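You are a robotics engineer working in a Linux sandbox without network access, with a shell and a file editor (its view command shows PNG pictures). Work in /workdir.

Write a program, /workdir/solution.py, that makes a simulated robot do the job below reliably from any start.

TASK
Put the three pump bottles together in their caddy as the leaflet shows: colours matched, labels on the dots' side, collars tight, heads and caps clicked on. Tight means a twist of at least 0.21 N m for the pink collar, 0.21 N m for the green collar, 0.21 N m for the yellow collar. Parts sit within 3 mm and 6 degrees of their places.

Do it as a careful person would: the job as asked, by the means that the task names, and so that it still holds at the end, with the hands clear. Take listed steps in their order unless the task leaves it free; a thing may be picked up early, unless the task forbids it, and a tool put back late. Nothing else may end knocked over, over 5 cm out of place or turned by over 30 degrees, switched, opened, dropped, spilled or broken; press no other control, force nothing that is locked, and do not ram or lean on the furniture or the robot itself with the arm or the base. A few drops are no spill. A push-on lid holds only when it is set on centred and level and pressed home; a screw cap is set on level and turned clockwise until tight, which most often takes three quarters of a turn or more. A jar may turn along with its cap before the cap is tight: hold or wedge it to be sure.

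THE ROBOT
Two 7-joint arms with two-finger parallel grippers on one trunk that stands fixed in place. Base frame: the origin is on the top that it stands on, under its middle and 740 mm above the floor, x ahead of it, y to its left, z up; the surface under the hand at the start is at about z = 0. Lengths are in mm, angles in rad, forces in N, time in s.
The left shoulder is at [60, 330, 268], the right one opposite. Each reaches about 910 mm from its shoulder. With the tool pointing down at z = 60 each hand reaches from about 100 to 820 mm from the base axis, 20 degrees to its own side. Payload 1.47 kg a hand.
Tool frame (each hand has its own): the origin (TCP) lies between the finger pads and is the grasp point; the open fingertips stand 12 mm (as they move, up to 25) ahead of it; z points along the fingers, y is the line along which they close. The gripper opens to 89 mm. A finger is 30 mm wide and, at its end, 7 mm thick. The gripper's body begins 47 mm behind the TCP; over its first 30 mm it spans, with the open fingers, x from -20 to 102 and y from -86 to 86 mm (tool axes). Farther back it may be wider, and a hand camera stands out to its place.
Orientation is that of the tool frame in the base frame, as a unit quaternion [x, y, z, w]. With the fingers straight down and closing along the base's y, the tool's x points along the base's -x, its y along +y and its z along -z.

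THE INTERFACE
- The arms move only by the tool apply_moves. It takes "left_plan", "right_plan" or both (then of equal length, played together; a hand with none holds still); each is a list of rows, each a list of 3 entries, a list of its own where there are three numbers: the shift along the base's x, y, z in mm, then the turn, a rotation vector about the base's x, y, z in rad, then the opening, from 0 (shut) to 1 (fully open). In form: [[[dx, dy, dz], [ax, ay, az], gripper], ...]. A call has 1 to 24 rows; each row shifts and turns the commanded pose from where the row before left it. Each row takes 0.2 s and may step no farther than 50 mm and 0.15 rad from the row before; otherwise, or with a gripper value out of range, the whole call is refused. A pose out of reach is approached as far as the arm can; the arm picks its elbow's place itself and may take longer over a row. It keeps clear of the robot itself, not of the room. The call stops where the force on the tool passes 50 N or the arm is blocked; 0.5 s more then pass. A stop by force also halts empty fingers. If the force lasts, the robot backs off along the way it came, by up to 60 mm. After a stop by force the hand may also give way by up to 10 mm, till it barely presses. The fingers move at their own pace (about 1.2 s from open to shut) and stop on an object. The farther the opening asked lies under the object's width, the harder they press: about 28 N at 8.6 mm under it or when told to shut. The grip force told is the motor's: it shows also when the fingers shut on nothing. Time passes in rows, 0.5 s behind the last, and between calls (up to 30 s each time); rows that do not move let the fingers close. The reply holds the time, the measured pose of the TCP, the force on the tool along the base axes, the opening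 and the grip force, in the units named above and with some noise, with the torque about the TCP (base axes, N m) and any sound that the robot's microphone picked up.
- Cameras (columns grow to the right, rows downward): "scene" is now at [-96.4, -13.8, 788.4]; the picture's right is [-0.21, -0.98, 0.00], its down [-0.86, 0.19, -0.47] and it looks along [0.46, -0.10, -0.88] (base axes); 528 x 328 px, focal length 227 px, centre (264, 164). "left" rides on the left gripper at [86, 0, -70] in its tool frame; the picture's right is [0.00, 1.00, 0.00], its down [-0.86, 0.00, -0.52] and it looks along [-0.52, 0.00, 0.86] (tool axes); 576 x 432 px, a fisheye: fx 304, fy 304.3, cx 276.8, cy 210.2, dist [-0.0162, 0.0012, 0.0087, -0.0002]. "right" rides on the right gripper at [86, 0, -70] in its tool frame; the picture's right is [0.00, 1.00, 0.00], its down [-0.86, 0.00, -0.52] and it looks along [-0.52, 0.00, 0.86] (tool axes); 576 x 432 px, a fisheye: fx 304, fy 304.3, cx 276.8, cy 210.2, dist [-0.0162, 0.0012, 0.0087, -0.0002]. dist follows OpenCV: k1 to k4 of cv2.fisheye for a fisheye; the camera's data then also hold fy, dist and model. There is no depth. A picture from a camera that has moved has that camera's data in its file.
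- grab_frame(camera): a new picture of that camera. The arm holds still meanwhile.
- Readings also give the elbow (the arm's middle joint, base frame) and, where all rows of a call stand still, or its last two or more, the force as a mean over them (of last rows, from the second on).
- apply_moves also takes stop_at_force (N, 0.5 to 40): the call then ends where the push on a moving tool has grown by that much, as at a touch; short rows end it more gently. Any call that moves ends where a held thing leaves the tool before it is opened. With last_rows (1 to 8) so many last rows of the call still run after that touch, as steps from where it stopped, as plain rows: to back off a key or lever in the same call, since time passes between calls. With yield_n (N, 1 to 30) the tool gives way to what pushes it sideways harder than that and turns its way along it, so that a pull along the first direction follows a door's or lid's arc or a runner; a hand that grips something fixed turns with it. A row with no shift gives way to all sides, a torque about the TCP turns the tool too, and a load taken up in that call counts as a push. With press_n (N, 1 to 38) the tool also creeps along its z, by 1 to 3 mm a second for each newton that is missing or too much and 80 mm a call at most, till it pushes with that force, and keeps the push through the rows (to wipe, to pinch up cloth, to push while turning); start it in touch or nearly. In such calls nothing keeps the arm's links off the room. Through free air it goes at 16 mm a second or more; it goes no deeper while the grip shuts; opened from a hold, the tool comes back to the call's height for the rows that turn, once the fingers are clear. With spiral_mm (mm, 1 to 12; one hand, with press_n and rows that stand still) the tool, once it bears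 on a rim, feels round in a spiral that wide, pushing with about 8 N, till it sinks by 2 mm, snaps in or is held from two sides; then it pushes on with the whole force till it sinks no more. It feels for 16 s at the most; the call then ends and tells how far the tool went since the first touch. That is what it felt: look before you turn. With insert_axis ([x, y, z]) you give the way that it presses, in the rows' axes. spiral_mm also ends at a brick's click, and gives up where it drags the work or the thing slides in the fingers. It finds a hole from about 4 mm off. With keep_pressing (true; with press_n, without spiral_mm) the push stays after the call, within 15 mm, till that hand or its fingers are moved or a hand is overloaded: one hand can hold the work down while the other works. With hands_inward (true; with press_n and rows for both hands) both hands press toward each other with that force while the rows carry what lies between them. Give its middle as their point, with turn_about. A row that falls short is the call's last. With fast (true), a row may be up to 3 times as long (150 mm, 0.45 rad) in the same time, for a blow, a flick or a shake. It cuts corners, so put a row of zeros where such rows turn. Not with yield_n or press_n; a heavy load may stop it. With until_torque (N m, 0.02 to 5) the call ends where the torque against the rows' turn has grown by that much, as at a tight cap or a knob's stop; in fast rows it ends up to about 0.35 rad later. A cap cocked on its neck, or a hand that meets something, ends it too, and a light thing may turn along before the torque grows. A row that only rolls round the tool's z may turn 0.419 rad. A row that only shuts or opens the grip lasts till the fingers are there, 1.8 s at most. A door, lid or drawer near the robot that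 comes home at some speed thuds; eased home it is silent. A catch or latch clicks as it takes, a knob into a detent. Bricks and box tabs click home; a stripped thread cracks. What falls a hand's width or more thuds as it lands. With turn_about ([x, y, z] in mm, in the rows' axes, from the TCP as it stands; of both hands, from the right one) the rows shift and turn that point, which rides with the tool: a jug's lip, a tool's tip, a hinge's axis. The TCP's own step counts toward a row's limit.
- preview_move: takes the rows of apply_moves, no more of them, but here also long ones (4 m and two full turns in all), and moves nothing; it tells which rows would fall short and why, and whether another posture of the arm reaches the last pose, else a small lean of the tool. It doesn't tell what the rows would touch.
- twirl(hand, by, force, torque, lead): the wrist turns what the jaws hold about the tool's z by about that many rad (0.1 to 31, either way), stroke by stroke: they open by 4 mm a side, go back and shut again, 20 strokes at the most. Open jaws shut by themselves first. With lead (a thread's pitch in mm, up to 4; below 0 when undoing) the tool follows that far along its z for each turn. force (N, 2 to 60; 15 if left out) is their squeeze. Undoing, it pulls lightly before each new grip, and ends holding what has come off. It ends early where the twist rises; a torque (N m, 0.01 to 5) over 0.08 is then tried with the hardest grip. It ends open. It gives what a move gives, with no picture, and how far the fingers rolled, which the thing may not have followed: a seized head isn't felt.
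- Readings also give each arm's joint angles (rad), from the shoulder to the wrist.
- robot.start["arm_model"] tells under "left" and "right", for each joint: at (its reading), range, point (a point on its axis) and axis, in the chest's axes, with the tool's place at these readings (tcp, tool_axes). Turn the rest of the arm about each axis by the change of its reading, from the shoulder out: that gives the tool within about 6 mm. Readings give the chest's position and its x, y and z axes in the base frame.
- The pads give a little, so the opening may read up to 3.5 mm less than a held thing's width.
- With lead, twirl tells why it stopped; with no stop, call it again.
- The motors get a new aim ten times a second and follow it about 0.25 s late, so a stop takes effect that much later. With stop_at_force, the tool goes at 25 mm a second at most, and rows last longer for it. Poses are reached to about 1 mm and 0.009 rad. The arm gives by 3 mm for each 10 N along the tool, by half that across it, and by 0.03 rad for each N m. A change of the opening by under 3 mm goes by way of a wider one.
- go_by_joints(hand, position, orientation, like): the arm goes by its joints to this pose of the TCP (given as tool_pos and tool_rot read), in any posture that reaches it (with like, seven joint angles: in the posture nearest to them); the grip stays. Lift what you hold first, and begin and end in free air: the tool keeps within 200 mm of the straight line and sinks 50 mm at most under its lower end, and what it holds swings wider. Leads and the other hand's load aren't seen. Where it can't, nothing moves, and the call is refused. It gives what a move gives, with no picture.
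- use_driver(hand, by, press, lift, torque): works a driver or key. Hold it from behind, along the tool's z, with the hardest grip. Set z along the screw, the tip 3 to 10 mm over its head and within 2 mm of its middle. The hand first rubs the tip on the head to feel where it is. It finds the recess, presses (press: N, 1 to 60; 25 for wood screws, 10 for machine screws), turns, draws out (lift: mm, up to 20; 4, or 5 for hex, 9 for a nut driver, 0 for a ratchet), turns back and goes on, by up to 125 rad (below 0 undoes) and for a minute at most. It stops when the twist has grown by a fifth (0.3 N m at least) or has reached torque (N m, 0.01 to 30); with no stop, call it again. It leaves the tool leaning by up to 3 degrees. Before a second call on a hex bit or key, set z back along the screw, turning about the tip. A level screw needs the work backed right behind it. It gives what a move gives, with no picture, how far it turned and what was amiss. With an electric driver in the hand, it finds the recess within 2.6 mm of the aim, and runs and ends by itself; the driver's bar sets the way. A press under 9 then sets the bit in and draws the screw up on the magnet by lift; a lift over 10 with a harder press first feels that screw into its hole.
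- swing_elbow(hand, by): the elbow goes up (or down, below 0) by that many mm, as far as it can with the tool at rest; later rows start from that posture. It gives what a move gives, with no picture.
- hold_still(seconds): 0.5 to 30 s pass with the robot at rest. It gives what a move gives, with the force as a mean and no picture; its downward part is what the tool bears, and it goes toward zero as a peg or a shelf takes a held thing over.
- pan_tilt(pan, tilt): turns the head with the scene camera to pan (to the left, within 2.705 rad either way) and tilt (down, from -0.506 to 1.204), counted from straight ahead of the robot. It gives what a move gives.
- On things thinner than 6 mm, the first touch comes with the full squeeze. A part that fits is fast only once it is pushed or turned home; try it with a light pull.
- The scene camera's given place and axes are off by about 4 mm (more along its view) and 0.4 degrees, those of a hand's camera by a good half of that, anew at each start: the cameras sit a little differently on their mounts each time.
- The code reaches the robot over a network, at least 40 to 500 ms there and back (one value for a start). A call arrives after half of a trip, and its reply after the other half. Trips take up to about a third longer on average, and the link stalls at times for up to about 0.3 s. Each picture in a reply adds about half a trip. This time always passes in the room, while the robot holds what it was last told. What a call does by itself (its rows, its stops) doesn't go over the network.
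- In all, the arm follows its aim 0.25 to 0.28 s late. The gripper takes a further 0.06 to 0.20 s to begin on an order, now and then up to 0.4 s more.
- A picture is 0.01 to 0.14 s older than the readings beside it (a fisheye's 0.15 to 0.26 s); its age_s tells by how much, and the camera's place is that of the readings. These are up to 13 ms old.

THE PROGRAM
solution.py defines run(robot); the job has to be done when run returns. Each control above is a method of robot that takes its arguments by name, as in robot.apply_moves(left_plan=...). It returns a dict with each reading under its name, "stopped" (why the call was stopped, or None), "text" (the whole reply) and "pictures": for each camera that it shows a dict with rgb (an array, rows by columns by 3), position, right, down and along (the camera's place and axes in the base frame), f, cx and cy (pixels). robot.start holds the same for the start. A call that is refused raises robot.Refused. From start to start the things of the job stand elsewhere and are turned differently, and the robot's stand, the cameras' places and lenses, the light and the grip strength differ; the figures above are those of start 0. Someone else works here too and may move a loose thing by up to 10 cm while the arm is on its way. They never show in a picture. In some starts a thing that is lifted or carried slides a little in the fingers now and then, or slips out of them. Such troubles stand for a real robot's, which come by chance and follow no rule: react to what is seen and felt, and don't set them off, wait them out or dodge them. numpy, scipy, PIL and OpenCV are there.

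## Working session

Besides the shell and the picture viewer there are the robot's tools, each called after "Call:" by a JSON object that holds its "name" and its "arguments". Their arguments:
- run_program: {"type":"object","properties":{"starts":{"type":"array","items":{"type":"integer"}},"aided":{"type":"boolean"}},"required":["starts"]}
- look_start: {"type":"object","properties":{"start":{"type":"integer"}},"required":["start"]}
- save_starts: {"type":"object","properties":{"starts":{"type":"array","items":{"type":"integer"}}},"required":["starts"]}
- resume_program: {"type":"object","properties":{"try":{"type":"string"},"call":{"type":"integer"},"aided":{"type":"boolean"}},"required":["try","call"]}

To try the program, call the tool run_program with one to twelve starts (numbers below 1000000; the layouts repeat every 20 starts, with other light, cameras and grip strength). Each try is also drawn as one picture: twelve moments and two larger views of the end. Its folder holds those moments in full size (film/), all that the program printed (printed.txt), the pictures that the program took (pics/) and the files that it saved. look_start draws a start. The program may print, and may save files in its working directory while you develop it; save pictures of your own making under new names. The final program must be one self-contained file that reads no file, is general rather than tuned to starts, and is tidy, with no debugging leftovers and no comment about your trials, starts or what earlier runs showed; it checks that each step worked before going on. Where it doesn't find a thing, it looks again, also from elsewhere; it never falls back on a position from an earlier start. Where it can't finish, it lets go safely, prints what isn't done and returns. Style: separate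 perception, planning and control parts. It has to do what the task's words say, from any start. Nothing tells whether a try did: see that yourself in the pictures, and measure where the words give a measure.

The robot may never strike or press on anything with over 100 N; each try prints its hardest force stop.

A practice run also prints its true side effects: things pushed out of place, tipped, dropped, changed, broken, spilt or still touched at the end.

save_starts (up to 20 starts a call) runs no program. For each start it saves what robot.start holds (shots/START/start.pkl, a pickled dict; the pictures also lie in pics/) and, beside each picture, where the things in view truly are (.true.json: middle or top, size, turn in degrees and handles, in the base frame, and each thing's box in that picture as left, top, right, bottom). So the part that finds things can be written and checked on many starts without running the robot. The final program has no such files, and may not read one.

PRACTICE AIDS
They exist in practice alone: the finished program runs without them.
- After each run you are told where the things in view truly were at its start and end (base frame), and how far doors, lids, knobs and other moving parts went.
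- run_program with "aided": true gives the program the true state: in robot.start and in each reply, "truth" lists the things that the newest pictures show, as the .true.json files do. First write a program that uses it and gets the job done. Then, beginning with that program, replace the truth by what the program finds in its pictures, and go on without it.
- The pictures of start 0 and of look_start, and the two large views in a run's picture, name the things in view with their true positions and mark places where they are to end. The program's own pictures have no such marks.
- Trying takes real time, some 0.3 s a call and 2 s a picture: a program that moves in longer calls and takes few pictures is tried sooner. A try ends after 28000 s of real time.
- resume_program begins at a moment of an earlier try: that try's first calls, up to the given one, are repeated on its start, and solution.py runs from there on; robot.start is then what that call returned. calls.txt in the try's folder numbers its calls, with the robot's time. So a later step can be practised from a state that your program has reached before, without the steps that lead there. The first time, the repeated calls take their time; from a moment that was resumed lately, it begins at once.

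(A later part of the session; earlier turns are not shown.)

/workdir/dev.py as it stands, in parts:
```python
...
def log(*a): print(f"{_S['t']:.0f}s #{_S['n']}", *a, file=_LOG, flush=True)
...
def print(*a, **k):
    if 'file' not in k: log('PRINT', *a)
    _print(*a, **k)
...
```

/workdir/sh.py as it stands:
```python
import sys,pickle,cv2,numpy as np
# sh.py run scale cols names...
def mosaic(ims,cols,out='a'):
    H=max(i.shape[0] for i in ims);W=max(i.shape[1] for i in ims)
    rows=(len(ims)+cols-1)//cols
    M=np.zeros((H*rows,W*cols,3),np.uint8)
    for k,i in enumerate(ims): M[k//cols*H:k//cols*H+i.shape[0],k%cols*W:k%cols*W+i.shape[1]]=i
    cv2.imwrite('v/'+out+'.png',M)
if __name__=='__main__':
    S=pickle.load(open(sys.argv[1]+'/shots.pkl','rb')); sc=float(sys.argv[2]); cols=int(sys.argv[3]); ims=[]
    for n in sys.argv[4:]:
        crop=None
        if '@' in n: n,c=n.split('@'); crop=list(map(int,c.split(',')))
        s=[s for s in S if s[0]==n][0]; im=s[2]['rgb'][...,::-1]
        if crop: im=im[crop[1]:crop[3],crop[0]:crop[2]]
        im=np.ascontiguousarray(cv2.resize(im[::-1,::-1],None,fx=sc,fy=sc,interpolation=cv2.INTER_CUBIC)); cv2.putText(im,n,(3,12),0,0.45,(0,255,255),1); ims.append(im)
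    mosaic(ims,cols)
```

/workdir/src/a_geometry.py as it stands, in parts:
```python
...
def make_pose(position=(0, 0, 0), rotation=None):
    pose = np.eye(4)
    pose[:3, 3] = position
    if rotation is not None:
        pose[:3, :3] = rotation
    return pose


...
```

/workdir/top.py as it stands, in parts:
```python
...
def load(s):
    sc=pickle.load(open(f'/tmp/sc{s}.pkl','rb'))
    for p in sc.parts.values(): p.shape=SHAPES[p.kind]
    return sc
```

Call:
{"name": "run_program", "arguments": {"starts": [100,101,102,103,104,105,106,107], "aided": true}}

```text
start 100: the program ran to its end; ended at 1753 s after 896 calls; force stops 0; side effects: none; picture: runs/013_start100/film.png
truly, at the start (base frame, mm): bottle caddy middle [344.0, -35.0, 20.0], turned -179.0 degrees; pink bottle middle [353.0, 59.0, 61.0], turned -163.0 degrees; pink pump middle [448.0, -461.0, 83.0], turned -90.0 degrees; green bottle middle [605.0, 148.0, 53.0], turned 63.0 degrees; green pump middle [449.0, -321.0, 83.0], turned -90.0 degrees; yellow bottle middle [390.0, 182.0, 61.0], turned -113.0 degrees; yellow pump middle [448.0, -391.0, 83.0], turned -90.0 degrees; pink collar middle [422.0, -208.0, 9.0], turned -14.0 degrees; pink pump head middle [568.0, -396.0, 8.0], turned -151.0 degrees; pink travel cap middle [192.0, 303.0, 32.0], turned -38.0 degrees; green collar middle [436.0, -268.0, 17.0], turned 33.0 degrees; green pump head middle [152.0, -468.0, 8.0], turned -163.0 degrees; green travel cap middle [528.0, 141.0, 32.0], turned -129.0 degrees; yellow collar middle [325.0, -123.0, 9.0], turned 24.0 degrees; yellow pump head middle [330.0, -202.0, 8.0], turned 178.0 degrees; yellow travel cap middle [412.0, 374.0, 32.0], turned 88.0 degrees
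truly, at the end (base frame, mm): bottle caddy middle [344.0, -34.0, 20.0], turned -179.0 degrees; pink bottle middle [418.0, -33.0, 63.0], turned -179.0 degrees; green bottle middle [343.0, -35.0, 63.0], turned -179.0 degrees; green pump middle [344.0, -34.0, 83.0], turned -84.0 degrees; yellow bottle middle [270.0, -37.0, 63.0], turned -179.0 degrees; pink collar middle [418.0, -33.0, 112.0], turned -18.0 degrees; pink travel cap middle [418.0, -33.0, 126.0], turned -179.0 degrees; green collar middle [220.0, -179.0, 9.0], turned 32.0 degrees; green pump head middle [152.0, -468.0, 8.0], turned -163.0 degrees; green travel cap middle [529.0, 140.0, 32.0], turned -129.0 degrees; yellow collar middle [270.0, -37.0, 112.0], turned 20.0 degrees; yellow pump head middle [270.0, -34.0, 144.0], turned -177.0 degrees; yellow travel cap middle [494.0, 156.0, 24.0], turned -36.0 degrees; bottle board middle [362.0, 173.0, 4.0], turned -90.0 degrees; pump board middle [361.0, -389.0, 58.0], turned -90.0 degrees; bottle leaflet middle [618.0, -130.0, 133.0], turned -87.0 degrees
pink collar: the fingers shut to 0.0 mm
green collar: go_by_joints was refused: it found no way there; nothing moved
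green collar: the left hand did not arrive: None
green collar: the left hand did not arrive: None
green collar: the left hand did not arrive: None
green collar: the left hand did not arrive: None
green collar: the left hand did not arrive: None
green collar: the left hand did not arrive: None
green collar: the left hand did not arrive: None
green collar: the left hand did not arrive: None
green collar: the left hand did not arrive: None
green collar: the left hand did not arrive: None
green collar: the left hand did not arrive: None
green collar: the left hand did not arrive: None
pink cap: the right hand did not arrive: None
pink cap: go_by_joints was refused: it found no way there; nothing moved
pink cap: go_by_joints was refused: it found no way there; nothing moved
pink cap: the right hand did not arrive: None
pink cap: go_by_joints was refused: it found no way there; nothing moved
pink cap: go_by_joints was refused: it found no way there; nothing moved
yellow cap: it slipped out of the fingers
yellow cap: there is no way to take it
yellow cap: there is no way to take it
Not done: green collar, green head, green cap, yellow cap

start 101: the program ran to its end; ended at 2035 s after 1004 calls; force stops 0; side effects: none; picture: runs/013_start101/film.png
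truly, at the start (base frame, mm): bottle caddy middle [395.0, 0.0, 20.0], turned -90.0 degrees; pink bottle middle [410.0, 166.0, 61.0], turned 162.0 degrees; pink pump middle [463.0, -360.0, 83.0], turned -90.0 degrees; green bottle middle [583.0, 348.0, 53.0], turned 5.0 degrees; green pump middle [463.0, -220.0, 83.0], turned -90.0 degrees; yellow bottle middle [262.0, 448.0, 53.0], turned -180.0 degrees; yellow pump middle [463.0, -290.0, 83.0], turned -90.0 degrees; pink collar middle [252.0, 16.0, 9.0], turned -23.0 degrees; pink pump head middle [338.0, -331.0, 16.0], turned -174.0 degrees; pink travel cap middle [253.0, -53.0, 32.0], turned 155.0 degrees; green collar middle [180.0, -366.0, 9.0], turned 179.0 degrees; green pump head middle [464.0, -13.0, 8.0], turned -58.0 degrees; green travel cap middle [122.0, 122.0, 32.0], turned 36.0 degrees; yellow collar middle [260.0, -296.0, 17.0], turned -101.0 degrees; yellow pump head middle [367.0, -288.0, 16.0], turned -118.0 degrees; yellow travel cap middle [194.0, 317.0, 19.0], turned 88.0 degrees
truly, at the end (base frame, mm): bottle caddy middle [395.0, 0.0, 20.0], turned -90.0 degrees; pink bottle middle [395.0, 75.0, 63.0], turned -89.0 degrees; pink pump middle [395.0, 75.0, 82.0], turned -75.0 degrees; green bottle middle [395.0, -1.0, 63.0], turned -90.0 degrees; green pump middle [396.0, 0.0, 83.0], turned -85.0 degrees; yellow bottle middle [395.0, -75.0, 63.0], turned -90.0 degrees; yellow pump middle [395.0, -75.0, 82.0], turned -91.0 degrees; pink collar middle [395.0, 75.0, 112.0], turned -27.0 degrees; pink pump head middle [392.0, 75.0, 144.0], turned -91.0 degrees; pink travel cap middle [395.0, 75.0, 126.0], turned 141.0 degrees; green collar middle [180.0, -366.0, 9.0], turned 179.0 degrees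; green travel cap middle [122.0, 122.0, 32.0], turned 36.0 degrees; yellow collar middle [395.0, -75.0, 112.0], turned -78.0 degrees; yellow pump head middle [392.0, -75.0, 144.0], turned -99.0 degrees; yellow travel cap middle [277.0, 240.0, 27.0], turned 125.0 degrees; bottle board middle [358.0, 263.0, 4.0], turned -91.0 degrees
green collar: the left hand did not arrive: None
green collar: the left hand did not arrive: None
green collar: the left hand did not arrive: None
green collar: the left hand did not arrive: None
green collar: the left hand did not arrive: None
green collar: the left hand did not arrive: None
green collar: the left hand did not arrive: None
green collar: the left hand did not arrive: None
green collar: the left hand did not arrive: None
green collar: the left hand did not arrive: None
green collar: the left hand did not arrive: None
green collar: the left hand did not arrive: None
green collar: the left hand did not arrive: None
green collar: the left hand did not arrive: None
pink head: the fingers shut to 0.0 mm
yellow cap: go_by_joints was refused: it found no way there; nothing moved
yellow cap: go_by_joints was refused: it found no way there; nothing moved
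yellow cap: go_by_joints was refused: it found no way there; nothing moved
yellow cap: go_by_joints was refused: it found no way there; nothing moved
yellow cap: go_by_joints was refused: it found no way there; nothing moved
yellow cap: the right hand did not arrive: None
yellow cap: the right hand did not arrive: None
yellow cap: the right hand did not arrive: None
yellow cap: the right hand did not arrive: None
yellow cap: the right hand did not arrive: None
yellow cap: the right hand did not arrive: None
yellow cap: the right hand did not arrive: None
Not done: green collar, green head, green cap, yellow cap

start 102: the program ran to its end; ended at 1747 s after 731 calls; force stops 0; side effects: none; picture: runs/013_start102/film.png
truly, at the start (base frame, mm): bottle caddy middle [305.0, 10.0, 20.0], turned -101.0 degrees; pink bottle middle [328.0, 178.0, 61.0], turned 59.0 degrees; pink pump middle [340.0, -362.0, 83.0], turned -91.0 degrees; green bottle middle [209.0, 308.0, 61.0], turned 110.0 degrees; green pump middle [344.0, -222.0, 83.0], turned -91.0 degrees; yellow bottle middle [69.0, 157.0, 53.0], turned -167.0 degrees; yellow pump middle [342.0, -292.0, 83.0], turned -91.0 degrees; pink collar middle [456.0, -357.0, 9.0], turned 120.0 degrees; pink pump head middle [247.0, -368.0, 16.0], turned -25.0 degrees; pink travel cap middle [292.0, 486.0, 32.0], turned 177.0 degrees; green collar middle [130.0, -33.0, 9.0], turned -174.0 degrees; green pump head middle [188.0, 23.0, 8.0], turned 108.0 degrees; green travel cap middle [173.0, 118.0, 32.0], turned -6.0 degrees; yellow collar middle [387.0, -462.0, 9.0], turned 53.0 degrees; yellow pump head middle [216.0, -232.0, 16.0], turned -15.0 degrees; yellow travel cap middle [442.0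, 383.0, 19.0], turned -84.0 degrees
truly, at the end (base frame, mm): bottle caddy middle [305.0, 10.0, 20.0], turned -101.0 degrees; pink bottle middle [320.0, 83.0, 63.0], turned -99.0 degrees; green bottle middle [209.0, 308.0, 61.0], turned 110.0 degrees; green pump middle [344.0, -222.0, 83.0], turned -91.0 degrees; yellow bottle middle [69.0, 157.0, 53.0], turned -167.0 degrees; yellow pump middle [342.0, -292.0, 83.0], turned -91.0 degrees; pink collar middle [320.0, 83.0, 112.0], turned 103.0 degrees; pink pump head middle [248.0, -365.0, 16.0], turned -27.0 degrees; pink travel cap middle [292.0, 486.0, 32.0], turned 177.0 degrees; green collar middle [130.0, -33.0, 9.0], turned -174.0 degrees; green pump head middle [188.0, 23.0, 8.0], turned 108.0 degrees; green travel cap middle [173.0, 118.0, 32.0], turned -6.0 degrees; yellow collar middle [387.0, -462.0, 9.0], turned 53.0 degrees; yellow pump head middle [216.0, -232.0, 16.0], turned -15.0 degrees; yellow travel cap middle [442.0, 383.0, 19.0], turned -84.0 degrees; pump board middle [254.0, -290.0, 58.0], turned -91.0 degrees
green bottle: the right hand did not arrive: None
green bottle: the right hand did not arrive: None
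green bottle: the right hand did not arrive: None
green bottle: the right hand did not arrive: None
green bottle: the right hand did not arrive: None
green bottle: the right hand did not arrive: None
green bottle: the right hand did not arrive: None
yellow bottle: the right hand did not arrive: None
yellow bottle: there is no clear way
yellow bottle: the right hand did not arrive: None
yellow bottle: the right hand did not arrive: None
yellow bottle: the right hand did not arrive: None
yellow bottle: the right hand did not arrive: None
yellow bottle: there is no clear way
green bottle: the right hand did not arrive: None
green bottle: the right hand did not arrive: None
green bottle: the right hand did not arrive: None
green bottle: the right hand did not arrive: None
green bottle: the right hand did not arrive: None
green bottle: the right hand did not arrive: None
green bottle: the right hand did not arrive: None
yellow bottle: the right hand did not arrive: None
yellow bottle: the right hand did not arrive: None
yellow bottle: the right hand did not arrive: None
yellow bottle: the right hand did not arrive: None
yellow bottle: the right hand did not arrive: None
yellow bottle: the right hand did not arrive: None
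yellow bottle: the right hand did not arrive: None
pink head: the fingers shut to 22.0 mm
pink head: the fingers shut to 22.7 mm
pink head: the left hand did not arrive: None
pink head: the left hand did not arrive: None
pink head: the left hand did not arrive: None
pink head: the left hand did not arrive: None
pink head: the left hand did not arrive: None
pink head: the left hand did not arrive: None
pink head: the left hand did not arrive: None
pink head: the left hand did not arrive: None
pink head: the left hand did not arrive: None
pink head: the left hand did not arrive: None
pink head: the left hand did not arrive: None
pink head: the left hand did not arrive: None
Not done: green bottle, yellow bottle, green pump, yellow pump, green collar, yellow collar, pink head, green head, yellow head, pink cap, green cap, yellow cap

start 103: the program ran to its end; ended at 2715 s after 1362 calls; force stops 6, the hardest at 73 N; side effects: none; picture: runs/013_start103/film.png
truly, at the start (base frame, mm): bottle caddy middle [317.0, -128.0, 20.0], turned 42.0 degrees; pink bottle middle [317.0, 199.0, 61.0], turned -22.0 degrees; pink pump middle [397.0, -513.0, 83.0], turned -83.0 degrees; green bottle middle [337.0, 358.0, 53.0], turned -162.0 degrees; green pump middle [380.0, -374.0, 83.0], turned -83.0 degrees; yellow bottle middle [385.0, 65.0, 61.0], turned -33.0 degrees; yellow pump middle [389.0, -443.0, 83.0], turned -83.0 degrees; pink collar middle [293.0, -510.0, 17.0], turned -152.0 degrees; pink pump head middle [175.0, -369.0, 16.0], turned -90.0 degrees; pink travel cap middle [92.0, 9.0, 32.0], turned 16.0 degrees; green collar middle [282.0, -354.0, 17.0], turned 27.0 degrees; green pump head middle [165.0, -496.0, 7.0], turned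 -69.0 degrees; green travel cap middle [335.0, 297.0, 36.0], turned 91.0 degrees; yellow collar middle [311.0, -287.0, 9.0], turned 103.0 degrees; yellow pump head middle [164.0, -221.0, 8.0], turned -118.0 degrees; yellow travel cap middle [301.0, 84.0, 40.0], turned -168.0 degrees
truly, at the end (base frame, mm): bottle caddy middle [317.0, -128.0, 20.0], turned 42.0 degrees; pink bottle middle [261.0, -178.0, 63.0], turned 42.0 degrees; pink pump middle [261.0, -178.0, 82.0], turned -83.0 degrees; green bottle middle [317.0, -128.0, 63.0], turned 41.0 degrees; green pump middle [317.0, -129.0, 83.0], turned -82.0 degrees; yellow bottle middle [373.0, -78.0, 63.0], turned 43.0 degrees; yellow pump middle [373.0, -78.0, 82.0], turned -83.0 degrees; pink collar middle [261.0, -178.0, 112.0], turned -164.0 degrees; pink pump head middle [80.0, -384.0, 7.0], turned -77.0 degrees; pink travel cap middle [92.0, 9.0, 32.0], turned 16.0 degrees; green collar middle [239.0, -483.0, 17.0], turned 10.0 degrees; green pump head middle [49.0, -504.0, 7.0], turned -97.0 degrees; green travel cap middle [360.0, 304.0, 20.0], turned 155.0 degrees; yellow collar middle [373.0, -78.0, 112.0], turned 86.0 degrees; yellow pump head middle [164.0, -221.0, 8.0], turned -118.0 degrees; yellow travel cap middle [301.0, 84.0, 40.0], turned -168.0 degrees
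 left the tool; the commanded pose is now the measured one
green collar: the right hand did not arrive: stopped in row 8 (right hand): the force on the tool passed its limit at 50 N (the readings are from after the stop); the commanded pose is now the measured one
green collar: the right hand did not arrive: None
green collar: the right hand did not arrive: None
green collar: the fingers met something on the way to it
green collar: the fingers met something on the way to it
green collar: the fingers met something on the way to it
green collar: the right hand did not arrive: stopped in row 2 (right hand): the force on the tool passed its limit at 73 N (the readings are from after the stop); the commanded pose is now the measured one
green collar: the right hand did not arrive: stopped in row 8 (right hand): the force on the tool passed its limit at 50 N (the readings are from after the stop); the commanded pose is now the measured one
green collar: the right hand did not arrive: stopped in row 3 (right hand): the force on the tool passed its limit at 50 N (the readings are from after the stop); the commanded pose is now the measured one
green collar: the fingers met something on the way to it
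green collar: the fingers met something on the way to it
pink head: there is no way to take it
yellow head: go_by_joints was refused: it found no way there; nothing moved
yellow head: go_by_joints was refused: it found no way there; nothing moved
yellow head: go_by_joints was refused: it found no way there; nothing moved
yellow head: go_by_joints was refused: it found no way there; nothing moved
yellow head: go_by_joints was refused: it found no way there; nothing moved
yellow head: go_by_joints was refused: it found no way there; nothing moved
yellow head: go_by_joints was refused: it found no way there; nothing moved
pink head: there is no way to take it
yellow head: go_by_joints was refused: it found no way there; nothing moved
yellow head: go_by_joints was refused: it found no way there; nothing moved
yellow head: go_by_joints was refused: it found no way there; nothing moved
yellow head: go_by_joints was refused: it found no way there; nothing moved
yellow head: go_by_joints was refused: it found no way there; nothing moved
yellow head: go_by_joints was refused: it found no way there; nothing moved
yellow head: go_by_joints was refused: it found no way there; nothing moved
Not done: green collar, pink head, green head, yellow head, pink cap, green cap, yellow cap

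start 104: the program ran to its end; ended at 1018 s after 574 calls; force stops 0; side effects: none; picture: runs/013_start104/film.png
truly, at the start (base frame, mm): bottle caddy middle [350.0, -21.0, 20.0], turned -133.0 degrees; pink bottle middle [608.0, 368.0, 53.0], turned -87.0 degrees; pink pump middle [463.0, -360.0, 83.0], turned -90.0 degrees; green bottle middle [169.0, 270.0, 23.0], turned -75.0 degrees; green pump middle [463.0, -220.0, 83.0], turned -90.0 degrees; yellow bottle middle [183.0, 144.0, 53.0], turned -179.0 degrees; yellow pump middle [463.0, -290.0, 83.0], turned -90.0 degrees; pink collar middle [518.0, -333.0, 9.0], turned -53.0 degrees; pink pump head middle [436.0, -453.0, 8.0], turned -141.0 degrees; pink travel cap middle [280.0, 389.0, 40.0], turned -3.0 degrees; green collar middle [176.0, -213.0, 9.0], turned -56.0 degrees; green pump head middle [487.0, -25.0, 8.0], turned 3.0 degrees; green travel cap middle [421.0, 141.0, 32.0], turned 45.0 degrees; yellow collar middle [342.0, -189.0, 17.0], turned 103.0 degrees; yellow pump head middle [391.0, -248.0, 16.0], turned 80.0 degrees; yellow travel cap middle [370.0, 426.0, 40.0], turned -61.0 degrees
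truly, at the end (base frame, mm): bottle caddy middle [350.0, -21.0, 20.0], turned -133.0 degrees; pink bottle middle [401.0, 33.0, 63.0], turned -132.0 degrees; green bottle middle [169.0, 270.0, 23.0], turned -75.0 degrees; green pump middle [463.0, -220.0, 83.0], turned -90.0 degrees; yellow bottle middle [183.0, 144.0, 53.0], turned -179.0 degrees; yellow pump middle [463.0, -290.0, 83.0], turned -90.0 degrees; pink collar middle [401.0, 33.0, 112.0], turned -67.0 degrees; pink travel cap middle [280.0, 389.0, 40.0], turned -3.0 degrees; green collar middle [176.0, -213.0, 9.0], turned -56.0 degrees; green travel cap middle [421.0, 141.0, 32.0], turned 45.0 degrees; yellow collar middle [342.0, -189.0, 17.0], turned 103.0 degrees; yellow pump head middle [391.0, -248.0, 16.0], turned 80.0 degrees; yellow travel cap middle [370.0, 426.0, 40.0], turned -61.0 degrees; bottle board middle [361.0, 329.0, 4.0], turned -90.0 degrees; pump board middle [375.0, -290.0, 58.0], turned -90.0 degrees
green bottle: go_by_joints was refused: it found no way there; nothing moved
green bottle: go_by_joints was refused: it found no way there; nothing moved
green bottle: go_by_joints was refused: it found no way there; nothing moved
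green bottle: go_by_joints was refused: it found no way there; nothing moved
green bottle: go_by_joints was refused: it found no way there; nothing moved
green bottle: go_by_joints was refused: it found no way there; nothing moved
green bottle: go_by_joints was refused: it found no way there; nothing moved
yellow bottle: there is no clear way
yellow bottle: there is no clear way
yellow bottle: there is no clear way
yellow bottle: there is no clear way
yellow bottle: there is no clear way
yellow bottle: there is no clear way
yellow bottle: there is no clear way
green bottle: go_by_joints was refused: it found no way there; nothing moved
green bottle: go_by_joints was refused: it found no way there; nothing moved
green bottle: go_by_joints was refused: it found no way there; nothing moved
green bottle: go_by_joints was refused: it found no way there; nothing moved
green bottle: go_by_joints was refused: it found no way there; nothing moved
green bottle: go_by_joints was refused: it found no way there; nothing moved
green bottle: the right hand did not arrive: None
yellow bottle: there is no clear way
yellow bottle: there is no clear way
yellow bottle: there is no clear way
yellow bottle: there is no clear way
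yellow bottle: there is no clear way
yellow bottle: there is no clear way
yellow bottle: there is no clear way
pink cap: there is no clear way
pink cap: there is no clear way
pink cap: there is no clear way
pink cap: there is no clear way
pink cap: there is no clear way
pink cap: there is no clear way
pink cap: there is no clear way
pink cap: there is no clear way
pink cap: there is no clear way
pink cap: there is no clear way
pink cap: there is no clear way
pink cap: there is no clear way
pink cap: there is no clear way
pink cap: there is no clear way
Not done: green bottle, yellow bottle, green pump, yellow pump, green collar, yellow collar, green head, yellow head, pink cap, green cap, yellow cap

start 105: the program ran to its end; ended at 112 s after 70 calls; force stops 0; side effects: none; picture: runs/013_start105/film.png
truly, at the start (base frame, mm): bottle caddy middle [183.0, -105.0, 20.0], turned -16.0 degrees; pink bottle middle [174.0, 313.0, 61.0], turned 130.0 degrees; pink pump middle [363.0, -410.0, 83.0], turned -90.0 degrees; green bottle middle [85.0, 161.0, 53.0], turned -118.0 degrees; green pump middle [363.0, -270.0, 83.0], turned -90.0 degrees; yellow bottle middle [370.0, 411.0, 23.0], turned -59.0 degrees; yellow pump middle [363.0, -340.0, 83.0], turned -90.0 degrees; pink collar middle [95.0, -418.0, 9.0], turned -11.0 degrees; pink pump head middle [68.0, -225.0, 8.0], turned -95.0 degrees; pink travel cap middle [255.0, 31.0, 32.0], turned 154.0 degrees; green collar middle [305.0, -331.0, 17.0], turned -3.0 degrees; green pump head middle [303.0, -261.0, 16.0], turned -103.0 degrees; green travel cap middle [353.0, 61.0, 32.0], turned 78.0 degrees; yellow collar middle [192.0, -398.0, 17.0], turned -63.0 degrees; yellow pump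 head middle [140.0, -211.0, 7.0], turned -136.0 degrees; yellow travel cap middle [96.0, 14.0, 32.0], turned 36.0 degrees
truly, at the end (base frame, mm): bottle caddy middle [183.0, -105.0, 20.0], turned -16.0 degrees; pink bottle middle [174.0, 313.0, 61.0], turned 130.0 degrees; pink pump middle [363.0, -410.0, 83.0], turned -90.0 degrees; green bottle middle [85.0, 161.0, 53.0], turned -118.0 degrees; green pump middle [363.0, -270.0, 83.0], turned -90.0 degrees; yellow bottle middle [370.0, 411.0, 23.0], turned -59.0 degrees; yellow pump middle [363.0, -340.0, 83.0], turned -90.0 degrees; pink collar middle [95.0, -418.0, 9.0], turned -11.0 degrees; pink pump head middle [68.0, -225.0, 8.0], turned -95.0 degrees; pink travel cap middle [255.0, 31.0, 32.0], turned 154.0 degrees; green collar middle [305.0, -331.0, 17.0], turned -3.0 degrees; green pump head middle [303.0, -261.0, 16.0], turned -103.0 degrees; green travel cap middle [353.0, 61.0, 32.0], turned 78.0 degrees; yellow collar middle [192.0, -398.0, 17.0], turned -63.0 degrees; yellow pump head middle [140.0, -211.0, 7.0], turned -136.0 degrees; yellow travel cap middle [96.0, 14.0, 32.0], turned 36.0 degrees
Stopped: go_by_joints was refused: it found no way there; nothing moved
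Not done: pink bottle, green bottle, yellow bottle, pink pump, green pump, yellow pump, pink collar, green collar, yellow collar, pink head, green head, yellow head, pink cap, green cap, yellow cap

start 106: the program ran to its end; ended at 1214 s after 651 calls; force stops 4, the hardest at 50 N; side effects: pressed on wally- with the arm or base; picture: runs/013_start106/film.png
truly, at the start (base frame, mm): bottle caddy middle [423.0, -2.0, 20.0], turned -111.0 degrees; pink bottle middle [185.0, 419.0, 53.0], turned -143.0 degrees; pink pump middle [435.0, -364.0, 83.0], turned -98.0 degrees; green bottle middle [556.0, 367.0, 23.0], turned -4.0 degrees; green pump middle [454.0, -226.0, 83.0], turned -98.0 degrees; yellow bottle middle [385.0, 232.0, 61.0], turned -29.0 degrees; yellow pump middle [444.0, -295.0, 83.0], turned -98.0 degrees; pink collar middle [525.0, -285.0, 9.0], turned -96.0 degrees; pink pump head middle [575.0, -258.0, 8.0], turned -107.0 degrees; pink travel cap middle [251.0, 206.0, 40.0], turned -42.0 degrees; green collar middle [376.0, -470.0, 9.0], turned 171.0 degrees; green pump head middle [279.0, -416.0, 8.0], turned -5.0 degrees; green travel cap middle [395.0, 349.0, 40.0], turned 1.0 degrees; yellow collar middle [243.0, 21.0, 9.0], turned 83.0 degrees; yellow pump head middle [274.0, -81.0, 8.0], turned 176.0 degrees; yellow travel cap middle [416.0, 475.0, 19.0], turned -98.0 degrees
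truly, at the end (base frame, mm): bottle caddy middle [423.0, -2.0, 20.0], turned -112.0 degrees; pink bottle middle [450.0, 69.0, 63.0], turned -111.0 degrees; pink pump middle [450.0, 69.0, 82.0], turned -95.0 degrees; green bottle middle [556.0, 367.0, 23.0], turned -4.0 degrees; green pump middle [453.0, -226.0, 83.0], turned -98.0 degrees; yellow bottle middle [395.0, -71.0, 63.0], turned -112.0 degrees; yellow pump middle [395.0, -71.0, 82.0], turned -88.0 degrees; pink collar middle [450.0, 69.0, 112.0], turned -101.0 degrees; pink pump head middle [447.0, 70.0, 145.0], turned -114.0 degrees; pink travel cap middle [450.0, 69.0, 126.0], turned -19.0 degrees; green collar middle [376.0, -470.0, 9.0], turned 171.0 degrees; green pump head middle [279.0, -416.0, 8.0], turned -5.0 degrees; green travel cap middle [395.0, 349.0, 40.0], turned 1.0 degrees; yellow collar middle [395.0, -71.0, 112.0], turned 71.0 degrees; yellow pump head middle [392.0, -70.0, 144.0], turned -112.0 degrees; yellow travel cap middle [395.0, -71.0, 126.0], turned -139.0 degrees
ked (hand on something outside); the commanded pose is now the measured one
green bottle: the left hand did not arrive: stopped in row 9 (left hand): the arm was blocked (hand on something outside); the commanded pose is now the measured one
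green bottle: the left hand did not arrive: stopped in row 6 (left hand): the arm was blocked (hand on something outside); the commanded pose is now the measured one
green bottle: the left hand did not arrive: stopped in row 6 (left hand): the force on the tool passed its limit at 50 N (the readings are from after the stop); the commanded pose is now the measured one
green bottle: the left hand did not arrive: stopped in row 6 (left hand): the arm was blocked (hand on something outside); the commanded pose is now the measured one
green bottle: the left hand did not arrive: stopped in row 6 (left hand): the force on the tool passed its limit at 50 N (the readings are from after the stop); the commanded pose is now the measured one
green bottle: the left hand did not arrive: stopped in row 6 (left hand): the arm was blocked (hand on something outside); the commanded pose is now the measured one
green bottle: the left hand did not arrive: stopped in row 7 (left hand): the force on the tool passed its limit at 50 N (the readings are from after the stop); the commanded pose is now the measured one
green bottle: the left hand did not arrive: stopped in row 6 (left hand): the arm was blocked (hand on something outside); the commanded pose is now the measured one
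green bottle: the left hand did not arrive: stopped in row 6 (left hand): the force on the tool passed its limit at 50 N (the readings are from after the stop); the commanded pose is now the measured one
green bottle: the left hand did not arrive: stopped in row 6 (left hand): the arm was blocked (hand on something outside); the commanded pose is now the measured one
green bottle: the left hand did not arrive: stopped in row 6 (left hand): the arm was blocked (hand on something outside); the commanded pose is now the measured one
green bottle: the left hand did not arrive: stopped in row 6 (left hand): the arm was blocked (hand on something outside); the commanded pose is now the measured one
green bottle: the left hand did not arrive: stopped in row 6 (left hand): the arm was blocked (hand on something outside); the commanded pose is now the measured one
yellow collar: the fingers shut to 0.1 mm
Not done: green bottle, green pump, green collar, green head, green cap

start 107: the program ran to its end; ended at 1475 s after 776 calls; force stops 3, the hardest at 62 N; side effects: none; picture: runs/013_start107/film.png
truly, at the start (base frame, mm): bottle caddy middle [361.0, -33.0, 20.0], turned -91.0 degrees; pink bottle middle [199.0, 332.0, 23.0], turned 79.0 degrees; pink pump middle [463.0, -410.0, 83.0], turned -90.0 degrees; green bottle middle [464.0, -128.0, 53.0], turned 169.0 degrees; green pump middle [463.0, -270.0, 83.0], turned -90.0 degrees; yellow bottle middle [642.0, 254.0, 53.0], turned -33.0 degrees; yellow pump middle [463.0, -340.0, 83.0], turned -90.0 degrees; pink collar middle [77.0, -173.0, 9.0], turned 98.0 degrees; pink pump head middle [526.0, -295.0, 8.0], turned 139.0 degrees; pink travel cap middle [250.0, -43.0, 32.0],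 turned -177.0 degrees; green collar middle [315.0, -387.0, 17.0], turned 178.0 degrees; green pump head middle [162.0, -206.0, 8.0], turned -119.0 degrees; green travel cap middle [330.0, 357.0, 40.0], turned -109.0 degrees; yellow collar middle [203.0, -507.0, 9.0], turned -159.0 degrees; yellow pump head middle [219.0, -139.0, 8.0], turned -145.0 degrees; yellow travel cap middle [189.0, 106.0, 32.0], turned -110.0 degrees
truly, at the end (base frame, mm): bottle caddy middle [361.0, -33.0, 20.0], turned -91.0 degrees; pink bottle middle [290.0, 220.0, 31.0], turned 90.0 degrees; pink pump middle [463.0, -410.0, 83.0], turned -90.0 degrees; green bottle middle [361.0, -34.0, 63.0], turned -90.0 degrees; green pump middle [361.0, -34.0, 82.0], turned -79.0 degrees; yellow bottle middle [359.0, -108.0, 63.0], turned -91.0 degrees; yellow pump middle [358.0, -108.0, 82.0], turned -108.0 degrees; pink collar middle [77.0, -173.0, 9.0], turned 98.0 degrees; pink pump head middle [526.0, -295.0, 8.0], turned 139.0 degrees; pink travel cap middle [250.0, -43.0, 32.0], turned -177.0 degrees; green collar middle [361.0, -34.0, 112.0], turned 168.0 degrees; green pump head middle [162.0, -206.0, 8.0], turned -119.0 degrees; green travel cap middle [330.0, 357.0, 40.0], turned -109.0 degrees; yellow collar middle [359.0, -108.0, 112.0], turned -179.0 degrees; yellow pump head middle [355.0, -108.0, 144.0], turned -93.0 degrees; yellow travel cap middle [359.0, -108.0, 126.0], turned -114.0 degrees
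one
pink bottle: the right hand did not arrive: None
pink bottle: the right hand did not arrive: None
yellow bottle: the left hand did not arrive: stopped in row 4 (left hand): the force on the tool passed its limit at 62 N (the readings are from after the stop); the commanded pose is now the measured one
yellow bottle: the left hand did not arrive: stopped in row 4 (left hand): the force on the tool passed its limit at 58 N (the readings are from after the stop); the commanded pose is now the measured one
yellow bottle: it lies otherwise than it seemed
yellow bottle: the left hand did not arrive: stopped in row 3 (left hand): the force on the tool passed its limit at 50 N (the readings are from after the stop); the commanded pose is now the measured one
pink bottle: the right hand did not arrive: None
pink bottle: the right hand did not arrive: None
pink bottle: the right hand did not arrive: None
pink bottle: the right hand did not arrive: None
pink bottle: the right hand did not arrive: None
pink bottle: the right hand did not arrive: None
pink bottle: the right hand did not arrive: None
green collar: there is no clear way
green collar: there is no clear way
green collar: there is no clear way
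green collar: there is no clear way
green collar: there is no clear way
green collar: there is no clear way
green collar: there is no clear way
green head: go_by_joints was refused: it found no way there; nothing moved
green head: go_by_joints was refused: it found no way there; nothing moved
green head: go_by_joints was refused: it found no way there; nothing moved
green head: go_by_joints was refused: it found no way there; nothing moved
green head: go_by_joints was refused: it found no way there; nothing moved
green head: go_by_joints was refused: it found no way there; nothing moved
green head: go_by_joints was refused: it found no way there; nothing moved
green head: go_by_joints was refused: it found no way there; nothing moved
green head: go_by_joints was refused: it found no way there; nothing moved
green head: go_by_joints was refused: it found no way there; nothing moved
green head: go_by_joints was refused: it found no way there; nothing moved
green head: go_by_joints was refused: it found no way there; nothing moved
green head: go_by_joints was refused: it found no way there; nothing moved
green head: go_by_joints was refused: it found no way there; nothing moved
Not done: pink bottle, pink pump, pink collar, pink head, green head, pink cap, green cap
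```

```bash
cd /workdir; ls runs/013_start100; cat > rp.py <<'E'
from off import *
def calls(run):
    out=[]; f=open(run+'/replies.pkl','rb')
    try:
        while 1: out.append(pickle.load(f))
    except EOFError: pass
    return out
def tool(r,h): return make_pose(r[h+'_tool_pos'],Rotation.from_quat(r[h+'_tool_rot']).as_matrix())
E
python3 - <<'E'
from rp import *
import re
for s in range(100,108):
    run=f'runs/013_start{s}'; C=calls(run); seen=set(); k=0
    for line in open(run+'/log.txt'):
        if 'not arrive: None' in line:
            n=int(re.search(r'#(\d+)',line)[1]); name,kw,r=C[n]; h='left' if 'left_plan' in kw else 'right'
            j=n-1
            while h+'_tool_pos' not in C[j][2]: j-=1
            p=C[j][2]; rows=kw[h+'_plan']; want=np.array(p[h+'_tool_pos'])+np.sum([x[0] for x in rows],0)
            key=line.split('PRINT')[1][:14]
            if key in seen: continue
            seen.add(key)
            print(s,n,key,h,len(rows),np.round(p[h+'_tool_pos']),'want',want.round(),'got',np.round(r[h+'_tool_pos']),'\n    q',np.array(p[h+'_joint angles']),'->',np.array(r[h+'_joint angles']),[l[:150] for l in r['text'].split('\n') if not l.startswith(('left_','right_','chest','head','time')) and l])
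E
```

```text
calls.log
calls.txt
film
film.png
log.txt
pics
printed.txt
solution.pyTraceback (most recent call last):
  File "<stdin>", line 4, in <module>
  File "/workdir/rp.py", line 3, in calls
    out=[]; f=open(run+'/replies.pkl','rb')
              ~~~~^^^^^^^^^^^^^^^^^^^^^^^^^
FileNotFoundError: [Errno 2] No such file or directory: 'runs/013_start100/replies.pkl'
```

```bash
cd /workdir && ls && wc -l src/* && ls runs | tail -20 && ls /tmp/sc*.pkl | wc -l
```

```text
__pycache__
all2.sh
build.sh
cs.py
dev.py
ed.py
exp0.py
g0.py
geo_fit.py
k.py
kin0.py
lab.py
lib0.py
m.py
mos.py
off.py
pics
rp.py
runs
sh.py
shots
solution.py
src
start0
t1.py
t2.py
t3.py
t4.py
t5.py
top.py
tr.py
v
   228 src/a_geometry.py
   215 src/b_models.py
   749 src/c_perception.py
   491 src/d_planning.py
   366 src/e_control.py
   152 src/f_job.py
  2201 total
010_start101
010_start103
010_start104
010_start105
010_start106
010_start110
010_start111
010_start112
010_start113
010_start117
010_start119
012_start100
013_start100
013_start101
013_start102
013_start103
013_start104
013_start105
013_start106
013_start107
12
```

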